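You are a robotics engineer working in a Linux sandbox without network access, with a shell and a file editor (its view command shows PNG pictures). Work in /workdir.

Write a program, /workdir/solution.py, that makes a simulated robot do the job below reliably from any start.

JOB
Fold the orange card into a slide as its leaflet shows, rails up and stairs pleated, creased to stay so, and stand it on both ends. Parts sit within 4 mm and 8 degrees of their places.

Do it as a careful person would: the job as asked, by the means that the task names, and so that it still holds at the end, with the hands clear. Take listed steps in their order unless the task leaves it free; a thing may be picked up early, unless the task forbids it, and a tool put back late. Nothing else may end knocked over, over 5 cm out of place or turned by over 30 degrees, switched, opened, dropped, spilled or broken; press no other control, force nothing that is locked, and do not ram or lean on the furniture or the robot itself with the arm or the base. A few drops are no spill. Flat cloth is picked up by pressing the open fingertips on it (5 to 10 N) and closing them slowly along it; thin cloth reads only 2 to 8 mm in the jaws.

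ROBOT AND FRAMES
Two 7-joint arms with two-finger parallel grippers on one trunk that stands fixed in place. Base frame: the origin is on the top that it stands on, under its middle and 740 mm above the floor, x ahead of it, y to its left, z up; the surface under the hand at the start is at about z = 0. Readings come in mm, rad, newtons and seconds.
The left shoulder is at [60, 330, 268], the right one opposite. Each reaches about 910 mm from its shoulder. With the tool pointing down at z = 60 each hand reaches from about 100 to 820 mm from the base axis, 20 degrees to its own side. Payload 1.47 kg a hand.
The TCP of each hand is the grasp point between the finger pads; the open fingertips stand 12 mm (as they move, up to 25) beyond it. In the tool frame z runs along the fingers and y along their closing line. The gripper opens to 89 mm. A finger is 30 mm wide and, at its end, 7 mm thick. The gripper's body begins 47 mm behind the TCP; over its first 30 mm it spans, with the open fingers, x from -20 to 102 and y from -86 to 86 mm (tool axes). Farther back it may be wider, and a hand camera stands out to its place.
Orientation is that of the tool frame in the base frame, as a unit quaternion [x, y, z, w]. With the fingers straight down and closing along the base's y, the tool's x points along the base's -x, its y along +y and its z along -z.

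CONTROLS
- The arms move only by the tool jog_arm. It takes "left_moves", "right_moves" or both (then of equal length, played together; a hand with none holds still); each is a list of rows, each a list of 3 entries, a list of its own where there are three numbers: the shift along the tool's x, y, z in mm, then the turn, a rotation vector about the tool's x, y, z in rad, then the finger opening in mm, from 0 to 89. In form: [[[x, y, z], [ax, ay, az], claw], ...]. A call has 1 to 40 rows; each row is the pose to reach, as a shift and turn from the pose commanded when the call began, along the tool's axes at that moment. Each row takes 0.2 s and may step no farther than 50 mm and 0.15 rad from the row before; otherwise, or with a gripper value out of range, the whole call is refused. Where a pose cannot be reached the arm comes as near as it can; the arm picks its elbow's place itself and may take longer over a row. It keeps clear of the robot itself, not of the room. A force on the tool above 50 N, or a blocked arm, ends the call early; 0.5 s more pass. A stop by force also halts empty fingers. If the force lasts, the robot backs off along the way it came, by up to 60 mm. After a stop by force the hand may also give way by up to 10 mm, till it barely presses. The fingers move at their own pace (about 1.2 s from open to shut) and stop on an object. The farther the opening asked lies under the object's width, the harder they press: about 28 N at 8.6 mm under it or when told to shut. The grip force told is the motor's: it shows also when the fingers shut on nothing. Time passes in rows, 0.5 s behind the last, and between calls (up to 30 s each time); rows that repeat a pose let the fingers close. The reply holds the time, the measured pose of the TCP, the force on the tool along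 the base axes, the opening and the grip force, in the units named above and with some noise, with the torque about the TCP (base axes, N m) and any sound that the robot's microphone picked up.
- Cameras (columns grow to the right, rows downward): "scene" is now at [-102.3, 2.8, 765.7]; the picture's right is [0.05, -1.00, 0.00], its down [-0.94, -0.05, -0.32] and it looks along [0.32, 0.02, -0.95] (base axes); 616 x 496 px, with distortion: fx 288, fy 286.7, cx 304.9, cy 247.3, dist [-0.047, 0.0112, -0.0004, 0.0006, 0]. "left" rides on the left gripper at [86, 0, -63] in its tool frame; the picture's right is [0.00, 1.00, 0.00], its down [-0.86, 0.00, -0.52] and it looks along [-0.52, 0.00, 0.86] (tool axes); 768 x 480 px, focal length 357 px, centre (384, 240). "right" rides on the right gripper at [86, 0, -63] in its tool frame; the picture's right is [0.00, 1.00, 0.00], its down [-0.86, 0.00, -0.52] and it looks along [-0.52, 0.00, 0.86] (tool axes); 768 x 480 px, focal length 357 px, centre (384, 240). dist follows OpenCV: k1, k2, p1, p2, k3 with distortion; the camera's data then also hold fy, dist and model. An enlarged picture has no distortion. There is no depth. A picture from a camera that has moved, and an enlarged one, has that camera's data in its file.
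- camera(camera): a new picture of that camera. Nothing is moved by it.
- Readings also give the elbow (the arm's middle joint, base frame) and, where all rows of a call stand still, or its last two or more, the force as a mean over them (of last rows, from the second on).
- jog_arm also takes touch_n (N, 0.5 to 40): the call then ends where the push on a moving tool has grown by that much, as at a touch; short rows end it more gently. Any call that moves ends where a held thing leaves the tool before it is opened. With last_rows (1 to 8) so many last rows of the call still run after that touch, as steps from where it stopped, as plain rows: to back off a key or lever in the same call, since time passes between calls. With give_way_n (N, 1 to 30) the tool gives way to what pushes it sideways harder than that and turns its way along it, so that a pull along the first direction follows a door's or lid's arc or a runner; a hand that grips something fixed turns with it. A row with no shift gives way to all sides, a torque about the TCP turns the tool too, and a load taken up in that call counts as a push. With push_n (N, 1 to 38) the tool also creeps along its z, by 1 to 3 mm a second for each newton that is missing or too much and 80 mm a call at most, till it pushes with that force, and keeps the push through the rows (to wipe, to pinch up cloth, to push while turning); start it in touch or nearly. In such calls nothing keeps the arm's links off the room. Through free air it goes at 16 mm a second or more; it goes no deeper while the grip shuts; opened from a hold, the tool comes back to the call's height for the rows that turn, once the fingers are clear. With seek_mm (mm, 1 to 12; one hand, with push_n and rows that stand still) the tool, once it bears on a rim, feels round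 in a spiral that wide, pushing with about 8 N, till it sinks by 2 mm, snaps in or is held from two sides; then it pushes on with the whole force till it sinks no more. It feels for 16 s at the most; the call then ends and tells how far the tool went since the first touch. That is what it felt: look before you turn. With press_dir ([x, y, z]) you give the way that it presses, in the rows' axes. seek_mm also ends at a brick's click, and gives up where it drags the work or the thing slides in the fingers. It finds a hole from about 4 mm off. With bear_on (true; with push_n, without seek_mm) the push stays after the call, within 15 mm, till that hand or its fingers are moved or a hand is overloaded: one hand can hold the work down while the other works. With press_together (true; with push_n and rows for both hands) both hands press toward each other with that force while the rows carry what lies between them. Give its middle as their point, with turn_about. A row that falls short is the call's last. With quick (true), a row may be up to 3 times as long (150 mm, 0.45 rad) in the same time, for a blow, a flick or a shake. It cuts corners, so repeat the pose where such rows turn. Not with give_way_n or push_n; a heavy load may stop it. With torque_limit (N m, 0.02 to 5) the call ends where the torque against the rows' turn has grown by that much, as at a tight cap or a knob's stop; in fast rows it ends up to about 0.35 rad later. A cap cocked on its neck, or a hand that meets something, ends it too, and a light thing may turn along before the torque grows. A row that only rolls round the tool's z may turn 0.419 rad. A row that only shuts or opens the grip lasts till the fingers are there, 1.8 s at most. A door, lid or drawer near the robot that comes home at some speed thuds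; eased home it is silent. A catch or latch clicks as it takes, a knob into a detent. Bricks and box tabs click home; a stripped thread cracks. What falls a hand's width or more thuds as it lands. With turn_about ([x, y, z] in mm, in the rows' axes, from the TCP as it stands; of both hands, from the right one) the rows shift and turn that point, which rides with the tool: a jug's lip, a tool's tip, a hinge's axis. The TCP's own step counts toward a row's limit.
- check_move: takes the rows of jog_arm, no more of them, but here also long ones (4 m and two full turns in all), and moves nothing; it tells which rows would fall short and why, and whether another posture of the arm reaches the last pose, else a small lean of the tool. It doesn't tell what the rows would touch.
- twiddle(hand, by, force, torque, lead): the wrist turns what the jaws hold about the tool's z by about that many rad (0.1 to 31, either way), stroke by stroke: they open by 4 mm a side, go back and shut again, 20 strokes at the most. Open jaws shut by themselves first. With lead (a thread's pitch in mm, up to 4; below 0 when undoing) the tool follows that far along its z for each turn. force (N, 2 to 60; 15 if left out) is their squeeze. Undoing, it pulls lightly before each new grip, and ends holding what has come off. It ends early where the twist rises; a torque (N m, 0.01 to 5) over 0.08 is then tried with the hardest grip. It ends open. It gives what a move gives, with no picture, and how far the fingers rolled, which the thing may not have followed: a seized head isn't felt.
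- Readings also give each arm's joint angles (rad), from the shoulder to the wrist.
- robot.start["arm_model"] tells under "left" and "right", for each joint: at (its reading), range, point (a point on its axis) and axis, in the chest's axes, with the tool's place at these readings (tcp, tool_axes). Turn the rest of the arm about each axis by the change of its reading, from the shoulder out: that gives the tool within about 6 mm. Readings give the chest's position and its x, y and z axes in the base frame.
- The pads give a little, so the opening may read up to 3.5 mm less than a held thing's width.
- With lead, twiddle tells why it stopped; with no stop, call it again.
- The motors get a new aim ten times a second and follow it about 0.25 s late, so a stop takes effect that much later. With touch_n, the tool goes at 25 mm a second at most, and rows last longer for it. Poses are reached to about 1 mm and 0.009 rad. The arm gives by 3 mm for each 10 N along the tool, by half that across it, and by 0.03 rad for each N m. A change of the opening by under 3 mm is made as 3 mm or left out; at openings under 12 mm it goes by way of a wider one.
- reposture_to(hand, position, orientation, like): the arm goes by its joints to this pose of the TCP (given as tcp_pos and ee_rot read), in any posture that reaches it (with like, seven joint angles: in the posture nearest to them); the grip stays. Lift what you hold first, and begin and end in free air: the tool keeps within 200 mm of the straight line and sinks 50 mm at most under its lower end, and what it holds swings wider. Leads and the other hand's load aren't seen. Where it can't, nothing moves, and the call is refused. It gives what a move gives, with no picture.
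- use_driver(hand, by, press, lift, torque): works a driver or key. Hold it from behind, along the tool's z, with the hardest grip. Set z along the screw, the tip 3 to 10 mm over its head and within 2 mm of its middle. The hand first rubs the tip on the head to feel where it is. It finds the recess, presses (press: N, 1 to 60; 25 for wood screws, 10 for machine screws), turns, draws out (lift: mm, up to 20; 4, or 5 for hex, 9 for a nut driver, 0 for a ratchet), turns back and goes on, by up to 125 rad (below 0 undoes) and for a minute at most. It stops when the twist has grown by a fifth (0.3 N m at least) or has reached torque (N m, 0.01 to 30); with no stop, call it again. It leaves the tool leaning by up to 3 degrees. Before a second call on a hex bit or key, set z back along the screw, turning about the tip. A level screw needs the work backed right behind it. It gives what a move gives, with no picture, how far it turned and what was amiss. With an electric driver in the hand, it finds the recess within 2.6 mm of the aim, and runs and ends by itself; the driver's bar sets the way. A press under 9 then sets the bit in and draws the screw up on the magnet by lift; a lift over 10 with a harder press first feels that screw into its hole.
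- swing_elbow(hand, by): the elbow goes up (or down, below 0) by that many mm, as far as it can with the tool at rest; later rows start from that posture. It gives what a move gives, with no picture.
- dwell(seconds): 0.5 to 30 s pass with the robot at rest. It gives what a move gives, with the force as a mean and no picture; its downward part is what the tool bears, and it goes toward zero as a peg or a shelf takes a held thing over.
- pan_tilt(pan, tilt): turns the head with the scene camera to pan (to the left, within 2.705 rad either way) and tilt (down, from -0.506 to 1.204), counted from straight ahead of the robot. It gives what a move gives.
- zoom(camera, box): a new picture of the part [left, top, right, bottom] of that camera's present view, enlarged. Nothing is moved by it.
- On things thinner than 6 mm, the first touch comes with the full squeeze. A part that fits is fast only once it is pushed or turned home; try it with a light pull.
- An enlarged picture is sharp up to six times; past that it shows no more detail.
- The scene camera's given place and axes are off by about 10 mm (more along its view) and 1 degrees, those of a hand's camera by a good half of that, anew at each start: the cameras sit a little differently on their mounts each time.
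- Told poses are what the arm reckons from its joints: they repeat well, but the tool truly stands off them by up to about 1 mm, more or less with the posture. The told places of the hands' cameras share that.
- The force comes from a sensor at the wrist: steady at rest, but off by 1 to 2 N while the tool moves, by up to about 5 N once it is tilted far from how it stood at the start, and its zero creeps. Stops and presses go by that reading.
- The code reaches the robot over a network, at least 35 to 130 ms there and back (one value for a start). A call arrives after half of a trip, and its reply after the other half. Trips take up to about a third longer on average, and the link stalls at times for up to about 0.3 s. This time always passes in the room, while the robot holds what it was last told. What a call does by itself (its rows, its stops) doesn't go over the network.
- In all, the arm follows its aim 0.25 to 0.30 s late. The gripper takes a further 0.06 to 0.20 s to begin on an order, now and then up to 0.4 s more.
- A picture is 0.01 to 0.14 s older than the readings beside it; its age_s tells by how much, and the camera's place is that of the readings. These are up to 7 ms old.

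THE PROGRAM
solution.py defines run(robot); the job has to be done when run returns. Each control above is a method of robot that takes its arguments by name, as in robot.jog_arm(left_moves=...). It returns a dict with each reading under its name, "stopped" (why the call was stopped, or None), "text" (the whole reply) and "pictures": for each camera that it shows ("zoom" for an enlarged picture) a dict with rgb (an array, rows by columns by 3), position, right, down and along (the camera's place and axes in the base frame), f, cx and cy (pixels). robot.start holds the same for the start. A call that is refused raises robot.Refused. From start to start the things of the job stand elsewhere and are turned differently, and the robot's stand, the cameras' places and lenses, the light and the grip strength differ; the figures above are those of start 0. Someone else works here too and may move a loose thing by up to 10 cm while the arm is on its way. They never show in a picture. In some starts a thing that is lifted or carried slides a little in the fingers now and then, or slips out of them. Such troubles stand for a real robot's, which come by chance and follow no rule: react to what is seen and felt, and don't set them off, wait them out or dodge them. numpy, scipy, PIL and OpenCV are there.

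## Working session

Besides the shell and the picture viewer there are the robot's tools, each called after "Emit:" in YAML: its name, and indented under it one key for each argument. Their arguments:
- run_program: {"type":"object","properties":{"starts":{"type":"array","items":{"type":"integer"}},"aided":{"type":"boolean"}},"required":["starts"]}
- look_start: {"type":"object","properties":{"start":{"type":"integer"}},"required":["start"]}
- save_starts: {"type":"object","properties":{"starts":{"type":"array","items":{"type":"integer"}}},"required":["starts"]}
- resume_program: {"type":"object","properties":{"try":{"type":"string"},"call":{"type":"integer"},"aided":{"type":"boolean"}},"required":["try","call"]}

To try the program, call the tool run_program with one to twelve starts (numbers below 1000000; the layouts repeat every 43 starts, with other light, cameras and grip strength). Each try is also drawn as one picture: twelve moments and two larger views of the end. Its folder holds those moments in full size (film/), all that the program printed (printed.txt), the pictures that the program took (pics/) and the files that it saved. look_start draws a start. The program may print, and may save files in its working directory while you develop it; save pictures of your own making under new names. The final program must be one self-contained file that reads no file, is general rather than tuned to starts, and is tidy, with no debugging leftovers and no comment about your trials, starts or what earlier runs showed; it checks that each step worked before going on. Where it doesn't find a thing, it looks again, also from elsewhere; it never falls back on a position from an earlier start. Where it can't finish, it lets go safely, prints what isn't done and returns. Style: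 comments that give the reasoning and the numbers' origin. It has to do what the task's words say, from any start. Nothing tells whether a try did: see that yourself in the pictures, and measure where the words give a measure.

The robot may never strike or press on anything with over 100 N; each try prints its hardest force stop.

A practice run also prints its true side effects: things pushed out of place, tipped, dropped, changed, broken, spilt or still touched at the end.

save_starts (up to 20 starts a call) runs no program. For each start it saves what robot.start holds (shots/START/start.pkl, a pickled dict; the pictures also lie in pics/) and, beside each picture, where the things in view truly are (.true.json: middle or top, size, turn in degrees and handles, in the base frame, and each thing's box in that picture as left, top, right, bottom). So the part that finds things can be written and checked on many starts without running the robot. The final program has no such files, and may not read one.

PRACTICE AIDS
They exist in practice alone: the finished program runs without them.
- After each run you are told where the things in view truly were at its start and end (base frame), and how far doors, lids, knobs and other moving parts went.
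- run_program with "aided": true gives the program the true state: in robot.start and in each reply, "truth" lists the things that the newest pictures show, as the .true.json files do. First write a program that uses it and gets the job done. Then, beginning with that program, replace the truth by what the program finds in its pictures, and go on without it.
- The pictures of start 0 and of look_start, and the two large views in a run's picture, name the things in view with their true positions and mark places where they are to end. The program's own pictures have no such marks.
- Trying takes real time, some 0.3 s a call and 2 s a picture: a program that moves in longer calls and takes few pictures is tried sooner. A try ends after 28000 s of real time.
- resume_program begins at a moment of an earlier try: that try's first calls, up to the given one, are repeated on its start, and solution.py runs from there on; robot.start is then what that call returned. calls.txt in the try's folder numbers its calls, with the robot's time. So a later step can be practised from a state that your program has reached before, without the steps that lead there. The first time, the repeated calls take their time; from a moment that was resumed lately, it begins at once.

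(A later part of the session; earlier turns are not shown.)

```bash
cd /workdir && cat dev/mk2.sh && dev/mk2.sh && wc solution.py && python3 -m pyflakes solution.py
```

```text
#!/bin/bash
cd /workdir; cat src/[a-z]_*.py "$@" > solution.py; python3 -m py_compile solution.py && echo built $(wc -l < solution.py)
built 1812
 1812 11758 92438 solution.py
python3.13: No module named pyflakes
```

```bash
cd /workdir && sed -n 1,620p solution.py
```

```text
"""Fold the orange card into a slide and stand it on the table.

The flat card cannot be pinched off the table, so one hand shoves it until the chute's foot juts over the
table's open edge, where the first hand takes it by its faces. It is folded in the air, in the leaflet's
order: the second hand raises both rails and bends the platform, keeps hold of the platform while the first
hand pleats the stairs, and stands the slide on a free spot. Before and after each step a model of the card
is fitted to the pictures.

Lengths are in mm, fold angles in degrees, all other angles in rad. Poses are 4 x 4 matrices.
"""
import itertools
from contextlib import suppress

import cv2
import numpy as np
from scipy import ndimage
from scipy.linalg import block_diag
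from scipy.spatial.transform import Rotation

SIDES = ('left', 'right')
X, Y, Z = np.eye(3)


class Trouble(Exception):
    """A step did not work out."""


class Missed(Trouble):
    """The fingers shut on nothing."""


class NoWay(Trouble):
    """An arm cannot get where it should; nothing has gone wrong with the card."""


# ------------------------------------------------------------------------------------------------ poses

def unit(v):
    v = np.asarray(v, float)
    return v / np.linalg.norm(v, axis=-1, keepdims=True)


def pose(rot=np.eye(3), at=(0, 0, 0)):
    rot, at = np.asarray(rot, float), np.asarray(at, float)
    out = np.zeros(np.broadcast_shapes(rot.shape[:-2], at.shape[:-1]) + (4, 4))
    out[..., :3, :3], out[..., :3, 3], out[..., 3, 3] = rot, at, 1
    return out


def shift(x=0., y=0., z=0.):
    return pose(at=np.stack(np.broadcast_arrays(x, y, z), -1))


def turn(axis, angle, through=(0, 0, 0)):
    """A turn by angle (a number or an array of them) about the line along axis through a point."""
    vectors = np.multiply.outer(angle, unit(axis))
    rot = Rotation.from_rotvec(vectors.reshape(-1, 3)).as_matrix().reshape(vectors.shape + (3,))
    return pose(rot, through - rot @ np.asarray(through, float))


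def twist(v):
    """The pose made of a shift v[:3] and a rotation vector v[3:]."""
    return pose(Rotation.from_rotvec(v[..., 3:]).as_matrix(), v[..., :3])


def rotvec(frame):
    return Rotation.from_matrix(frame[..., :3, :3]).as_rotvec()


def inv(frame):
    rot = np.swapaxes(frame[..., :3, :3], -1, -2)
    return pose(rot, -(rot @ frame[..., :3, 3:])[..., 0])


def apply(frame, points):
    return points @ np.swapaxes(frame[..., :3, :3], -1, -2) + frame[..., None, :3, 3]


def apart(a, b):
    """Distance and angle between two poses."""
    step = inv(a) @ b
    return np.linalg.norm(step[..., :3, 3], axis=-1), np.linalg.norm(rotvec(step), axis=-1)


def route(poses, mm=30., rad=.12):
    """Straight legs through the poses, cut into short steps; the first pose is left out."""
    steps = []
    for a, b in zip(poses, poses[1:]):
        far, wide = apart(a, b)
        count = int(max(1, np.ceil(far.max() / mm), np.ceil(wide.max() / rad)))
        spin = rotvec(inv(a) @ b)
        for s in np.arange(1, count + 1) / count:
            steps.append(pose(at=s * (b - a)[..., :3, 3]) @ a @ pose(Rotation.from_rotvec(s * spin).as_matrix()))
    return steps


def on_table(x, y, yaw, z=0.):
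    return shift(x, y, z) @ turn(Z, yaw)


def heading(frame):
    return np.arctan2(frame[..., 1, 0], frame[..., 0, 0])


def wrap(angle):
    return (angle + np.pi) % (2 * np.pi) - np.pi


def at_height(frame, z):
    return shift(z=z - frame[..., 2, 3]) @ frame


# ------------------------------------------------------------------------------------------------- card
# The card's frame lies in its mid-plane: x runs from the chute's foot to the stairs' foot and z stands on
# the printed face. Sizes were measured in enlarged pictures. A fold counts positive towards the printed face.

THICK, HALF, RAIL = 1.8, 24., 17.                # thickness, half the strip's width, a rail's height
CUTS = (0., 160., 204., 232., 260., 288., 316., 344.)     # the chute's foot, six creases, the stairs' foot
TREAD = 28.
# Panel 0 is the chute, 1 the platform, 2 to 6 the stairs, 7 and 8 the rails at +y and -y. Fold i turns panel i + 1.
PANELS = [np.array([[a, -HALF, 0], [b, -HALF, 0], [b, HALF, 0], [a, HALF, 0]]) for a, b in zip(CUTS, CUTS[1:])]
PANELS += [np.array([[3, s * HALF, 0], [156, s * HALF, 0], [149, s * (HALF + RAIL), 0], [15, s * (HALF + RAIL), 0]])[::s]
           for s in (1, -1)]
CREASES = [((x, 0, 0), -Y) for x in CUTS[1:-1]] + [((0, s * HALF, 0), s * X) for s in (1, -1)]
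RAIL_FOLD = {1: 6, -1: 7}
CHUTE, PLATFORM = 0, 1
FOLD_NAMES = ('platform', 'top riser', 'upper tread', 'middle riser', 'lower tread', 'bottom riser',
              'left rail', 'right rail')
LEAFLET = np.array([-42., -94., 94., -94., 94., -94., 92., 92.])        # the finished slide's folds
FLAT = np.zeros(8)
ACROSS = np.arange(8) < 6                        # the folds that run across the strip


def panel_frames(folds, anchor=CHUTE):
    """For each panel the pose that takes it from the flat card to the folded one; the anchor stays put."""
    frames = [np.eye(4)]
    for i, (point, axis) in enumerate(CREASES):
        frames.append(frames[i if i < 6 else 0] @ turn(axis, np.radians(folds[i]), point))
    return inv(frames[anchor]) @ np.array(frames)


def rim_points(step):
    """Points along every panel's rim: panel, place, direction of the rim and outward direction."""
    rows = []
    for index, corners in enumerate(PANELS):
        for a, b in zip(corners, np.roll(corners, -1, 0)):
            count = max(1, round(np.linalg.norm(b - a) / step))
            along = unit(b - a)
            rows += [(index, a + (b - a) * (k + .5) / count, along, np.cross(along, Z)) for k in range(count)]
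    return [np.array(column) for column in zip(*rows)]


def card_balls(folds, anchor=CHUTE):
    """Balls (x, y, z, radius) that stand for the card when a way is checked."""
    panel, place, _, _ = rim_points(45.)
    points = apply(panel_frames(folds, anchor)[panel], place[:, None])[:, 0]
    return np.c_[points, np.full(len(points), 10.)]


def moved(frame, balls):
    return np.c_[apply(frame, balls[:, :3]), balls[:, 3]]


# --------------------------------------------------------------------------------------- arms and hands

def tip(gap):
    """How far the fingertips stand beyond the TCP: they swing on 55 mm links (12 mm open, 24.5 mm shut)."""
    return np.sqrt(55 ** 2 - (gap / 2 - 9) ** 2) - 29.9


def fingers_at(point, along, camera, gap=THICK):
    """The tool's pose with the fingertips at point, the fingers along along and the camera towards camera."""
    return pose(np.c_[camera, np.cross(along, camera), along], point - tip(gap) * np.asarray(along))


FINGER_BALLS = 8


def hand_balls(gap):
    """Balls in the tool's frame that cover the gripper as pictures show it; the fingers' come first."""
    y, z = gap / 2, tip(gap)
    pairs = [(-8, y + 4, z - 6, 7), (8, y + 4, z - 6, 7), (0, y + 7, z - 22, 15), (0, y + 13, z - 46, 16),
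             (0, 42 + .28 * gap, -62, 20), (0, 22, -80, 33), (0, 20, -120, 37)]
    return np.array([(x, s * y, z, r) for x, y, z, r in pairs for s in (1, -1)]
                    + [(94, 0, -77, 29), (60, 0, -105, 22), (-45, 0, -98, 26), (0, 0, -165, 44)])


# Balls on the right arm's links: (joint that carries it, x, y, z, radius), from the shoulder with all joints at zero.
# The left arm is its mirror image.
LINK_BALLS = np.array([(1, 0, 0, 0, 56), (1, 0, 88, 0, 56), (1, 0, 88, 55, 54), (1, 0, 75, 105, 52), (1, 0, 15, 125, 56),
                       (1, 0, 0, 175, 52), (2, 15, -15, 230, 56),
                       (3, 52, 25, 293, 50), (3, 52, -55, 293, 52), (3, -5, -50, 365, 48), (3, -25, 0, 390, 52),
                       (3, -25, 0, 445, 50),
                       (4, -25, 0, 505, 50), (4, -25, 0, 570, 55), (4, -25, 38, 635, 45), (4, -25, -38, 635, 45),
                       (5, -101, 0, 625, 45), (5, -101, 0, 670, 45)])
SHOULDER, UPPER_ARM, WRIST = 5, 7, 14       # so many balls make the shoulder and the upper arm; here the wrist begins
JOINT_ROOM = .08                # kept free at both ends of each joint's range


class Arm:
    """Kinematics of one arm from robot.start, for many postures at once."""

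    def __init__(self, start, side):
        model = start['arm_model'][side]
        frame = pose(np.transpose(start['chest axes']), start['chest position'])
        points, axes = [], []
        for point, axis, reading in zip(model['point'], model['axis'], model['at']):
            points.append(apply(frame, np.array([point]))[0])
            axes.append(unit(frame[:3, :3] @ axis))
            frame = frame @ turn(axis, -reading, point)
        self.points, self.axes = np.array(points), np.array(axes)
        self.zero = frame @ pose(Rotation.from_matrix(np.transpose(model['tool_axes'])).as_matrix(), model['tcp'])
        self.low, self.high = np.transpose(model['range'])
        self.centres = self.points[1] + LINK_BALLS[:, 1:4] * (1, 1 if side == 'right' else -1, 1)
        self.cross = np.array([np.cross(np.eye(3), axis) for axis in self.axes])

    def links(self, q):
        q = np.asarray(q)[..., None, None]
        rot = np.eye(3) + np.sin(q) * self.cross + (1 - np.cos(q)) * (self.cross @ self.cross)
        frames = pose(rot, self.points - (rot @ self.points[:, :, None])[..., 0])
        for i in range(1, 7):
            frames[..., i, :, :] = frames[..., i - 1, :, :] @ frames[..., i, :, :]
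        return frames

    def tool(self, q):
        return self.links(q)[..., 6, :, :] @ self.zero

    def seeds(self, count, random):
        return random.uniform(self.low + .3, self.high - .3, (count, 7))

    def room(self, q):
        """How far each joint may still go."""
        return np.minimum(q - self.low, self.high - q) - JOINT_ROOM

    def solve(self, goal, q, rounds):
        """Least-motion steps from q towards goal, as jog_arm takes them. Gives the postures and the miss in mm."""
        for count in range(rounds + 1):
            frames = self.links(q)
            tool = frames[..., 6, :, :] @ self.zero
            spin = np.cross(tool[..., :3, :3], goal[..., :3, :3], axis=-2).sum(-1) / 2
            error = np.concatenate([(goal - tool)[..., :3, 3] / 300, spin], -1)     # 300 mm weigh as much as 1 rad
            if count == rounds:
                flipped = (tool[..., :3, :3] * goal[..., :3, :3]).sum((-1, -2)) < 1
                return q, 300 * (np.linalg.norm(error, axis=-1) + flipped)
            axes = (frames[..., :3, :3] @ self.axes[:, :, None])[..., 0]
            levers = tool[..., None, :3, 3] - apply(frames, self.points[:, None])[..., 0, :]
            rates = np.concatenate([np.cross(axes, levers) / 300, axes], -1)
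            damping = (1e-4 + .05 * (error ** 2).sum(-1))[..., None, None] * np.eye(6)
            step = (rates @ np.linalg.solve(np.swapaxes(rates, -1, -2) @ rates + damping, error[..., None]))[..., 0]
            q = np.clip(q + step / np.maximum(1, abs(step).max(-1, keepdims=True) / .4), self.low, self.high)

    def track(self, q, path):
        """The postures (path's steps, starts, 7) in which the tool follows path from each of q, and how much
        room is left to the joints' ends; that is negative where it cannot follow, or only by a sudden swing."""
        postures, room = [], np.full(len(q), np.inf)
        for goal in path:
            new, miss = self.solve(goal, q, 3)
            room = np.minimum(room, self.room(new).min(-1))
            room[(miss > 1) | (abs(new - q).max(-1) > .5)] = -1
            postures.append(q := new)
        return np.array(postures), room

    def balls(self, q, carried):
        """Centres and radii of the balls on the links, followed by those that ride on the tool."""
        frames = self.links(q)
        own = apply(frames[..., LINK_BALLS[:, 0], :, :], self.centres[:, None])[..., 0, :]
        riding = apply(frames[..., 6, :, :] @ self.zero, carried[:, :3])
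        return np.concatenate([own, riding], -2), np.r_[LINK_BALLS[:, 4], carried[:, 3]]


def ball_gaps(centres, radii, others, other_radii):
    """The smallest gap between two sets of balls."""
    squares = ((centres ** 2).sum(-1)[..., None] + (others ** 2).sum(-1)[..., None, :]
               - 2 * centres @ np.swapaxes(others, -1, -2))
    return (np.sqrt(np.maximum(squares, 0)) - radii[:, None] - other_radii).min((-1, -2))


# ------------------------------------------------------------------------------------------------- room

CELL = 4.
GRID = np.stack(np.meshgrid(np.arange(-800, 800, CELL), np.arange(-900, 900, CELL), [0.], indexing='ij'), -1)[:, :, 0]
CLUTTER = 280.          # the tallest thing on the table is the leaflet, 265 mm
TOYS = 125.             # more than the toys on their holders are high, and than the holders reach beyond them
HOVER = 350.            # a hand that points down clears it with its TCP this high
DEPTH = 800.            # the table from its open edge to the wall
SPACE = 8.              # spacing of the table of distances
MARGIN = 12.            # the least clearance of a planned way; half of it is for the cameras' error
# The robot's own stand as upright boxes with round corners, measured in side views:
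# middle (x, y), half the sides (x, y) without the corners, the corners' radius, foot and top.
STAND = [(0, 0, 0, 0, 50, 0, 50), (0, 0, 0, 0, 36, 0, 82), (-16, 0, 85, 21, 4, 82, 107), (-70, 0, 0, 0, 25, 82, 120)]
STAND += [(-.27 * (z - 95), 0, 16, 12, 4, z, z + 30) for z in range(100, 680, 30)]              # the leaning mast
for _y in (330, -330):      # each arm's foot (as stout as check_move takes it to be), its column and its plugs
    STAND += [(60, _y, 0, 0, 67, 0, 100), (60, _y, 0, 0, 52, 0, 230), (25, _y, 35, 0, 26, 15, 75)]
HEAD = (-150, 0, 20, 0, 66, 684, 850)
# Balls that roughly fill the stand, to tell what it hides from a camera.
STAND_BALLS = np.array([(x + dx, y, z, wide + radius + 3) for x, y, long, wide, radius, foot, top in STAND
                        for dx in np.linspace(wide - long, long - wide, 1 + (long - wide) // 12)
                        for z in np.arange(foot + 10, top, 25)])


def cell_of(points):
    return (points[..., :2] - GRID[0, 0, :2]) / CELL


def patch_sizes(mask):
    """For each cell the side of a square as large as the patch of the mask that it belongs to."""
    labels, _ = ndimage.label(mask)
    return mask * CELL * np.sqrt(np.bincount(labels.ravel()))[labels]


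class Room:
    """Where the table is bare, where it ends, and how far any point is from all that must not be touched.

    A place up to the leaflet's height is free if some view shows bare table through it, or bare table lies under it."""

    def __init__(self, views, covered=False):
        """covered marks the cells under the card."""
        # The cells round the stand's feet are hidden by the robot itself.
        feet = np.linalg.norm(GRID, axis=-1) < 130
        for y in (330, -330):
            feet |= np.linalg.norm(GRID - (60, y, 0), axis=-1) < 110
        covered = ndimage.binary_dilation(covered & np.ones_like(feet), iterations=2)
< truncated lines 323-348 >
...covered
        blocked = ndimage.binary_opening(~self.bare & (self.beyond_edge(GRID) < -16), iterations=2)
        # Toys lie on holders of the table's own wood, so the table counts as taken all round anything orange.
        toys = cv2.distanceTransform(np.uint8(~toys), cv2.DIST_L2, 0) * CELL < TOYS
        step = round(SPACE / CELL)
        plan = GRID[::step, ::step, None].astype(np.float32)
        z = np.arange(-120, 1000, SPACE, dtype=np.float32)
        field = np.maximum(DEPTH + self.beyond_edge(plan), 0 * z).astype(np.float32)
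        grounds = [ndimage.binary_erosion(ground & wood).astype(np.float32) for ground in grounds]
        for level in np.arange(0, CLUTTER, 20, dtype=np.float32):
            solid = blocked.copy()
            for view, ground in zip(views, grounds):
                eye = view.frame[:3, 3]
                behind = eye + (GRID - eye) * eye[2] / max(eye[2] - level, 1)
                solid &= view.sample(ground, cell_of(behind)[..., ::-1]) < 1
            solid |= toys & (level < TOYS)
            sideways = CELL * cv2.distanceTransform(np.uint8(~solid), cv2.DIST_L2, 0)[::step, ::step, None]
            field = np.minimum(field, np.hypot(sideways, np.maximum(abs(z - level - 10) - 10, 0)))
        for x, y, long, wide, radius, foot, top in STAND + [HEAD]:
            sideways = np.linalg.norm(np.maximum(abs(plan[..., :2] - np.float32([x, y])) - np.float32([long, wide]), 0), axis=-1)
            outside = np.hypot(np.maximum(sideways - radius, 0), np.maximum(0, np.maximum(foot - z, z - top)))
            field = np.minimum(field, outside + np.minimum(outside, MARGIN / 2))    # no camera is needed to place the stand
        self.field, self.corner = field, np.r_[GRID[0, 0, :2], z[0]]

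    def beyond_edge(self, points):
        return points @ self.outward - self.edge

    def to_things(self, points):
        """Distance to the things on the table, the wall and the robot's stand."""
        index = ((points - self.corner) / SPACE).reshape(-1, 3).T
        return ndimage.map_coordinates(self.field, index, order=1, mode='nearest').reshape(points.shape[:-1])

    def to_table(self, points):
        return np.hypot(np.maximum(self.beyond_edge(points), 0), np.maximum(points[..., 2], 0))


# ----------------------------------------------------------------------------------------------- seeing

def warmth(rgb):
    """Red over blue, which shadow does not change. By lamp and camera it is 0.4 to 0.75 for the table's wood; floor,
    leaflet and robot lie 0.25 to 0.45 under that, and the card 0.8 over it."""
    return np.log((rgb[..., 0] + 6.) / (rgb[..., 2] + 6.))


def commonest(values, low, high):
    counts, edges = np.histogram(values, np.arange(low, high, .02))
    return edges[ndimage.uniform_filter1d(counts, 3, mode='constant').argmax()] + .01


class Camera:
    """How a camera truly sits on its mount, as far as the pictures so far tell, and how warm wood looks to it."""

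    def __init__(self, mm, degrees):
        self.offset, self.wood = np.zeros(6), None
        self.cover = np.diag(np.repeat([mm, np.radians(degrees)], 3) ** 2)


class View:
    """One picture without distortion, with the balls that may hide things in it and the hands' poses."""

    def __init__(self, picture, camera, balls, hands):
        self.camera, self.balls, self.hands = camera, balls, hands
        self.told = pose(np.c_[picture['right'], picture['down'], picture['along']], picture['position'])
        self.focal = np.array([picture['f'], picture.get('fy') or picture['f']])
        self.centre = np.array([picture['cx'], picture['cy']]) - .5
        rgb = picture['rgb']
        if picture.get('dist') is not None:
            matrix = np.vstack([np.c_[np.diag(self.focal), self.centre], Z])
            rgb = cv2.undistort(rgb, matrix, np.array(picture['dist'], float))
        self.rgb = cv2.GaussianBlur(rgb.astype(np.float32), (0, 0), .7)
        self.warmth = warmth(self.rgb)

    @property
    def frame(self):
        return self.told @ twist(self.camera.offset)

    def pixels(self, local):
        """Where points given in the camera's own frame show."""
        return self.centre + self.focal * local[..., :2] / np.maximum(local[..., 2:], 1e-3)

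    def project(self, points):
        return self.pixels(apply(inv(self.frame), points))

    def inside(self, pixels, border=2):
        return ((pixels > border) & (pixels < np.array(self.warmth.shape[::-1]) - 1 - border)).all(-1)

    def hidden(self, points, slack):
        """Whether a ball of the robot, grown by slack, stands between the camera and each point."""
        eye = self.frame[:3, 3]
        offsets, radii = self.balls[:, :3] - eye, self.balls[:, 3] + slack
        far = np.linalg.norm(points - eye, axis=-1, keepdims=True)
        along, squares = (points - eye) / far @ offsets.T, (offsets ** 2).sum(-1)
        housing = squares < (radii + 10) ** 2
        return (~housing & (along > 0) & (along < far + radii / 2) & (squares - along ** 2 < radii ** 2)).any(-1)

    @staticmethod
    def sample(image, pixels):
        pixels = np.clip(pixels, -10, 10000).astype(np.float32)
        return cv2.remap(image, pixels[..., 0], pixels[..., 1], cv2.INTER_LINEAR, borderMode=cv2.BORDER_REPLICATE)

    def from_above(self):
        """The warmth of each cell of the table's plane."""
        pixels = self.project(GRID)
        return np.where(self.inside(pixels, 4), self.sample(self.warmth, pixels), -9)

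    def wood_and_orange(self):
        excess = self.from_above() - self.camera.wood
        return (excess > -.14) & (excess < .4), excess >= .4


RIM = rim_points(5.)
PRISMS = np.array([np.vstack([corners + Z * THICK / 2, corners - Z * THICK / 2]) for corners in PANELS])


def outline_points(view, panels):
    """The points of the card's rims that make its outline in the view; panels are poses in the camera's frame.

    Gives their panels, their places on the flat card, and the outline's outward direction in the picture."""
    panel, place, along, _ = RIM

    def local(points):
        return apply(panels[panel], points[:, None])[:, 0]

    tangent = view.pixels(local(place + along)) - view.pixels(local(place))
    normal = unit(tangent[:, ::-1] * (1, -1) + 1e-9)
    # Either side of a rim may be outline, and then it is the edge of that face which lies farther out.
    outer = np.sign(((view.pixels(local(place + Z)) - view.pixels(local(place))) * normal).sum(-1))[:, None] * Z * THICK / 2
    ahead = local(place)[:, 2] > 25
    panel, place, normal = np.tile(panel, 2), np.vstack([place + outer, place - outer]), np.vstack([normal, -normal])
    pixels = view.pixels(local(place))
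    drawn = np.zeros(view.warmth.shape, np.uint8)
    for corners in apply(panels, PRISMS):
        hull = cv2.convexHull(np.int32(8 * np.clip(view.pixels(corners), -20000, 20000)))
        cv2.fillConvexPoly(drawn, hull, 1, shift=3)
    keep = np.tile(ahead, 2) & view.inside(pixels, 4)
    keep &= ~view.sample(drawn, pixels[:, None] + normal[:, None] * np.array([[2.], [5.]])).any(1)
    keep &= ~view.hidden(apply(view.frame, local(place)), 2.)
    return panel[keep], place[keep], normal[keep]


def find_edges(view, pixels, normal, reach):
    """How far along each normal, within its reach (in pixels), orange ends, and how clearly it does."""
    steps = reach[:, None] * np.linspace(-1.5, 1.5, 49)
    across = pixels[:, None] + steps[..., None] * normal[:, None]
    excess = view.sample(view.warmth, across) - view.camera.wood
    # Close under a lamp the card's red runs into the camera's ceiling, which takes up to 0.5 off its warmth.
    excess += .3 * np.clip((view.sample(view.rgb, across)[..., 0] - 220) / 35, 0, 1)
    orange = np.clip((excess - .25) / .3, 0, 1)
    drop = ndimage.correlate1d(orange, np.repeat([1, 0, -1], [7, 1, 7]) / 7, axis=1, mode='nearest')
    best = (drop * np.exp(-np.linspace(-1.5, 1.5, 49) ** 2 / 2))[:, 8:-8].argmax(1) + 8
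    rows = np.arange(len(best))
    found = steps[rows, best]
    # Warmth is no linear measure in a blurred edge. The share of the card's colour in 6 pixels across it is.
    for _ in range(2):
        across = found[:, None] + np.linspace(-3, 3, 13)
        rgb = view.sample(view.rgb, pixels[:, None] + across[..., None] * normal[:, None])
        contrast = rgb[:, 0] - rgb[:, -1]
        share = ((rgb - rgb[:, -1:]) * contrast[:, None]).sum(-1) / ((contrast ** 2).sum(-1, keepdims=True) + 1)
        found = found + np.clip(6 * (share[:, 1:] + share[:, :-1]).mean(1) / 2 - 3, -1.5, 1.5)
    return found, np.clip(2 * drop[rows, best] - .4, 0, 1)


class Card:
    """The card as it is believed to be. frame is the pose of the anchor panel, in the holder's tool frame if any."""

    def __init__(self, frame, folds=FLAT, anchor=CHUTE, holder=None):
        self.frame, self.folds, self.anchor, self.holder = frame, np.array(folds, float), anchor, holder
        self.match, self.merit, self.mounts = 0., -np.inf, []

    def panels(self):
        """The panels' poses in the room, as the holder stands now."""
        return (self.holder.at if self.holder else np.eye(4)) @ self.frame @ panel_frames(self.folds, self.anchor)

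    def shadow(self, eye=1e5 * Z):
        """The cells of the table that the card hides from eye."""
        corners = apply(self.panels(), PRISMS)
        mask = np.zeros(GRID.shape[:2], np.uint8)
        for behind in eye + (corners - eye) * eye[2] / (eye[2] - corners[..., 2:]):
            cv2.fillConvexPoly(mask, cv2.convexHull(np.int32(16 * cell_of(behind)[:, ::-1])), 1, shift=4)
        return mask > 0

    def sought(self, view, near=np.zeros(3)):
        """Slides the card, which lies about the origin, over the table at every heading, as it would look near a place.

        Orange inside its outline and wood around count for it, and the reverse against it; what is hidden does not
        count. Gives the card where it scores best, and that score (up to 1)."""
        wood, orange = view.wood_and_orange()
        signed = orange.astype(np.float32) - wood
        window = tuple(slice(middle - 55, middle + 56) for middle in np.round(cell_of(np.zeros(3))).astype(int))
        found = []
        for yaw in np.radians(np.arange(0, 360, 3)):
            card = Card(turn(Z, yaw) @ self.frame, self.folds, self.anchor)
            inner = card.shadow(view.frame[:3, 3] - near)[window]
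            ring = ndimage.binary_dilation(inner, iterations=4) & ~inner
            score = cv2.filter2D(signed, -1, np.float32(inner / inner.sum() - ring / ring.sum()) / 2)
            cell = np.unravel_index(score.argmax(), score.shape)
            found.append((Card(shift(*GRID[cell]) @ card.frame, self.folds, self.anchor), score[cell]))
        return max(found, key=lambda entry: entry[1])

    def fitted(self, views, sway, bend=0., reach=12.):
        """Fits the card's outline to the views, along with the errors of their cameras' mounts.

        sway (a shift and a turn in the card's axes) and bend (the folds) tell how far off it may be, and reach
        how far in mm its edges are looked for. The result's match is the share of the outline that was found; its
        merit also counts how much of it shows, to tell rival shapes apart. learn() keeps the cameras' errors."""
        cameras = list(dict.fromkeys(view.camera for view in views))
        slots = {camera: slice(14 + 6 * i, 20 + 6 * i) for i, camera in enumerate(cameras)}
        root = block_diag(np.diag(np.r_[sway, bend * np.ones(8)]), *[np.linalg.cholesky(c.cover) for c in cameras])
        pivot = shift(*PANELS[self.anchor].mean(0))

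        def card_at(x):
            change = root @ x
            return Card(self.frame @ pivot @ twist(change[:6]) @ inv(pivot), self.folds + change[6:14], self.anchor, self.holder)

        def panels_at(x):
            card, change = card_at(x), root @ x
            panels = card.frame @ panel_frames(card.folds, card.anchor)
            return [inv(view.frame @ twist(change[slots[view.camera]])) @ view.hands.get(self.holder, np.eye(4)) @ panels
                    for view in views]

        x, unknown = np.zeros(len(root)), np.flatnonzero(np.diag(root))
        for mm in list(np.geomspace(reach, 1.5, 8)) + [1.5]:
            base, nudged = panels_at(x), [panels_at(x + 1e-3 * np.eye(len(x))[i]) for i in unknown]
            parts = []
            for k, view in enumerate(views):
                panel, place, normal = outline_points(view, base[k])
                if not len(panel):
                    continue
                local = apply(np.array([base[k]] + [panels[k] for panels in nudged])[:, panel], place[:, None])[:, :, 0]
                pixels = view.pixels(local)
                span = np.maximum(3, mm * view.focal[0] / local[0, :, 2])
                found, clear = find_edges(view, pixels[0], normal, span)
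                # Neighbours err alike, so a point counts as if it were 1 pixel and 0.6 mm off.
                noise = np.hypot(1, .6 * view.focal[0] / local[0, :, 2])
                parts.append((((pixels[1:] - pixels[0]) * normal).sum(-1).T * 1e3, found, clear, span, noise))
            if not parts:
                return card_at(x)
            rates, found, clear, span, noise = (np.concatenate(column) for column in zip(*parts))
            step = np.zeros(len(unknown))
            for _ in range(4):
                weight = clear / noise ** 2 / (1 + ((found - rates @ step) / (span / 3)) ** 2)
                stiff = rates.T @ (weight[:, None] * rates) + np.eye(len(unknown))
                step = np.linalg.solve(stiff, rates.T @ (weight * found) - x[unknown])
            x[unknown] += step

        card, cover = card_at(x), root[:, unknown] @ np.linalg.inv(stiff) @ root[:, unknown].T
        card.match = np.mean((clear > .3) & (abs(found - rates @ step) < 1.5 * noise))
        card.merit = len(found) * (card.match - .6)
        card.mounts = [(camera, camera.offset + (root @ x)[slot], cover[slot, slot]) for camera, slot in slots.items()]
        return card

    def learn(self):
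        # The arms' told poses are off by up to 1 mm, by posture, so the mounts are never taken as better known.
        for camera, offset, cover in self.mounts:
            camera.offset, camera.cover = offset, cover + Camera(.5, .1).cover
        return self


# ----------------------------------------------------------------------------------------------- moving

NOWHERE = shift(z=-5000)        # the frame of a card that is yet to be found


class Hand:
    def __init__(self, start, side):
        self.side, self.sign, self.arm = side, 1 if side == 'left' else -1, Arm(start, side)
        self.parked = np.full(7, np.inf)

    def read(self, reply):
        key = self.side + '_'
        self.at = pose(Rotation.from_quat(reply[key + 'ee_rot']).as_matrix(), reply[key + 'tcp_pos'])
        self.q = np.array(reply[key + 'joint angles'])
        self.force = np.array(reply[key + 'ft_force'])
```

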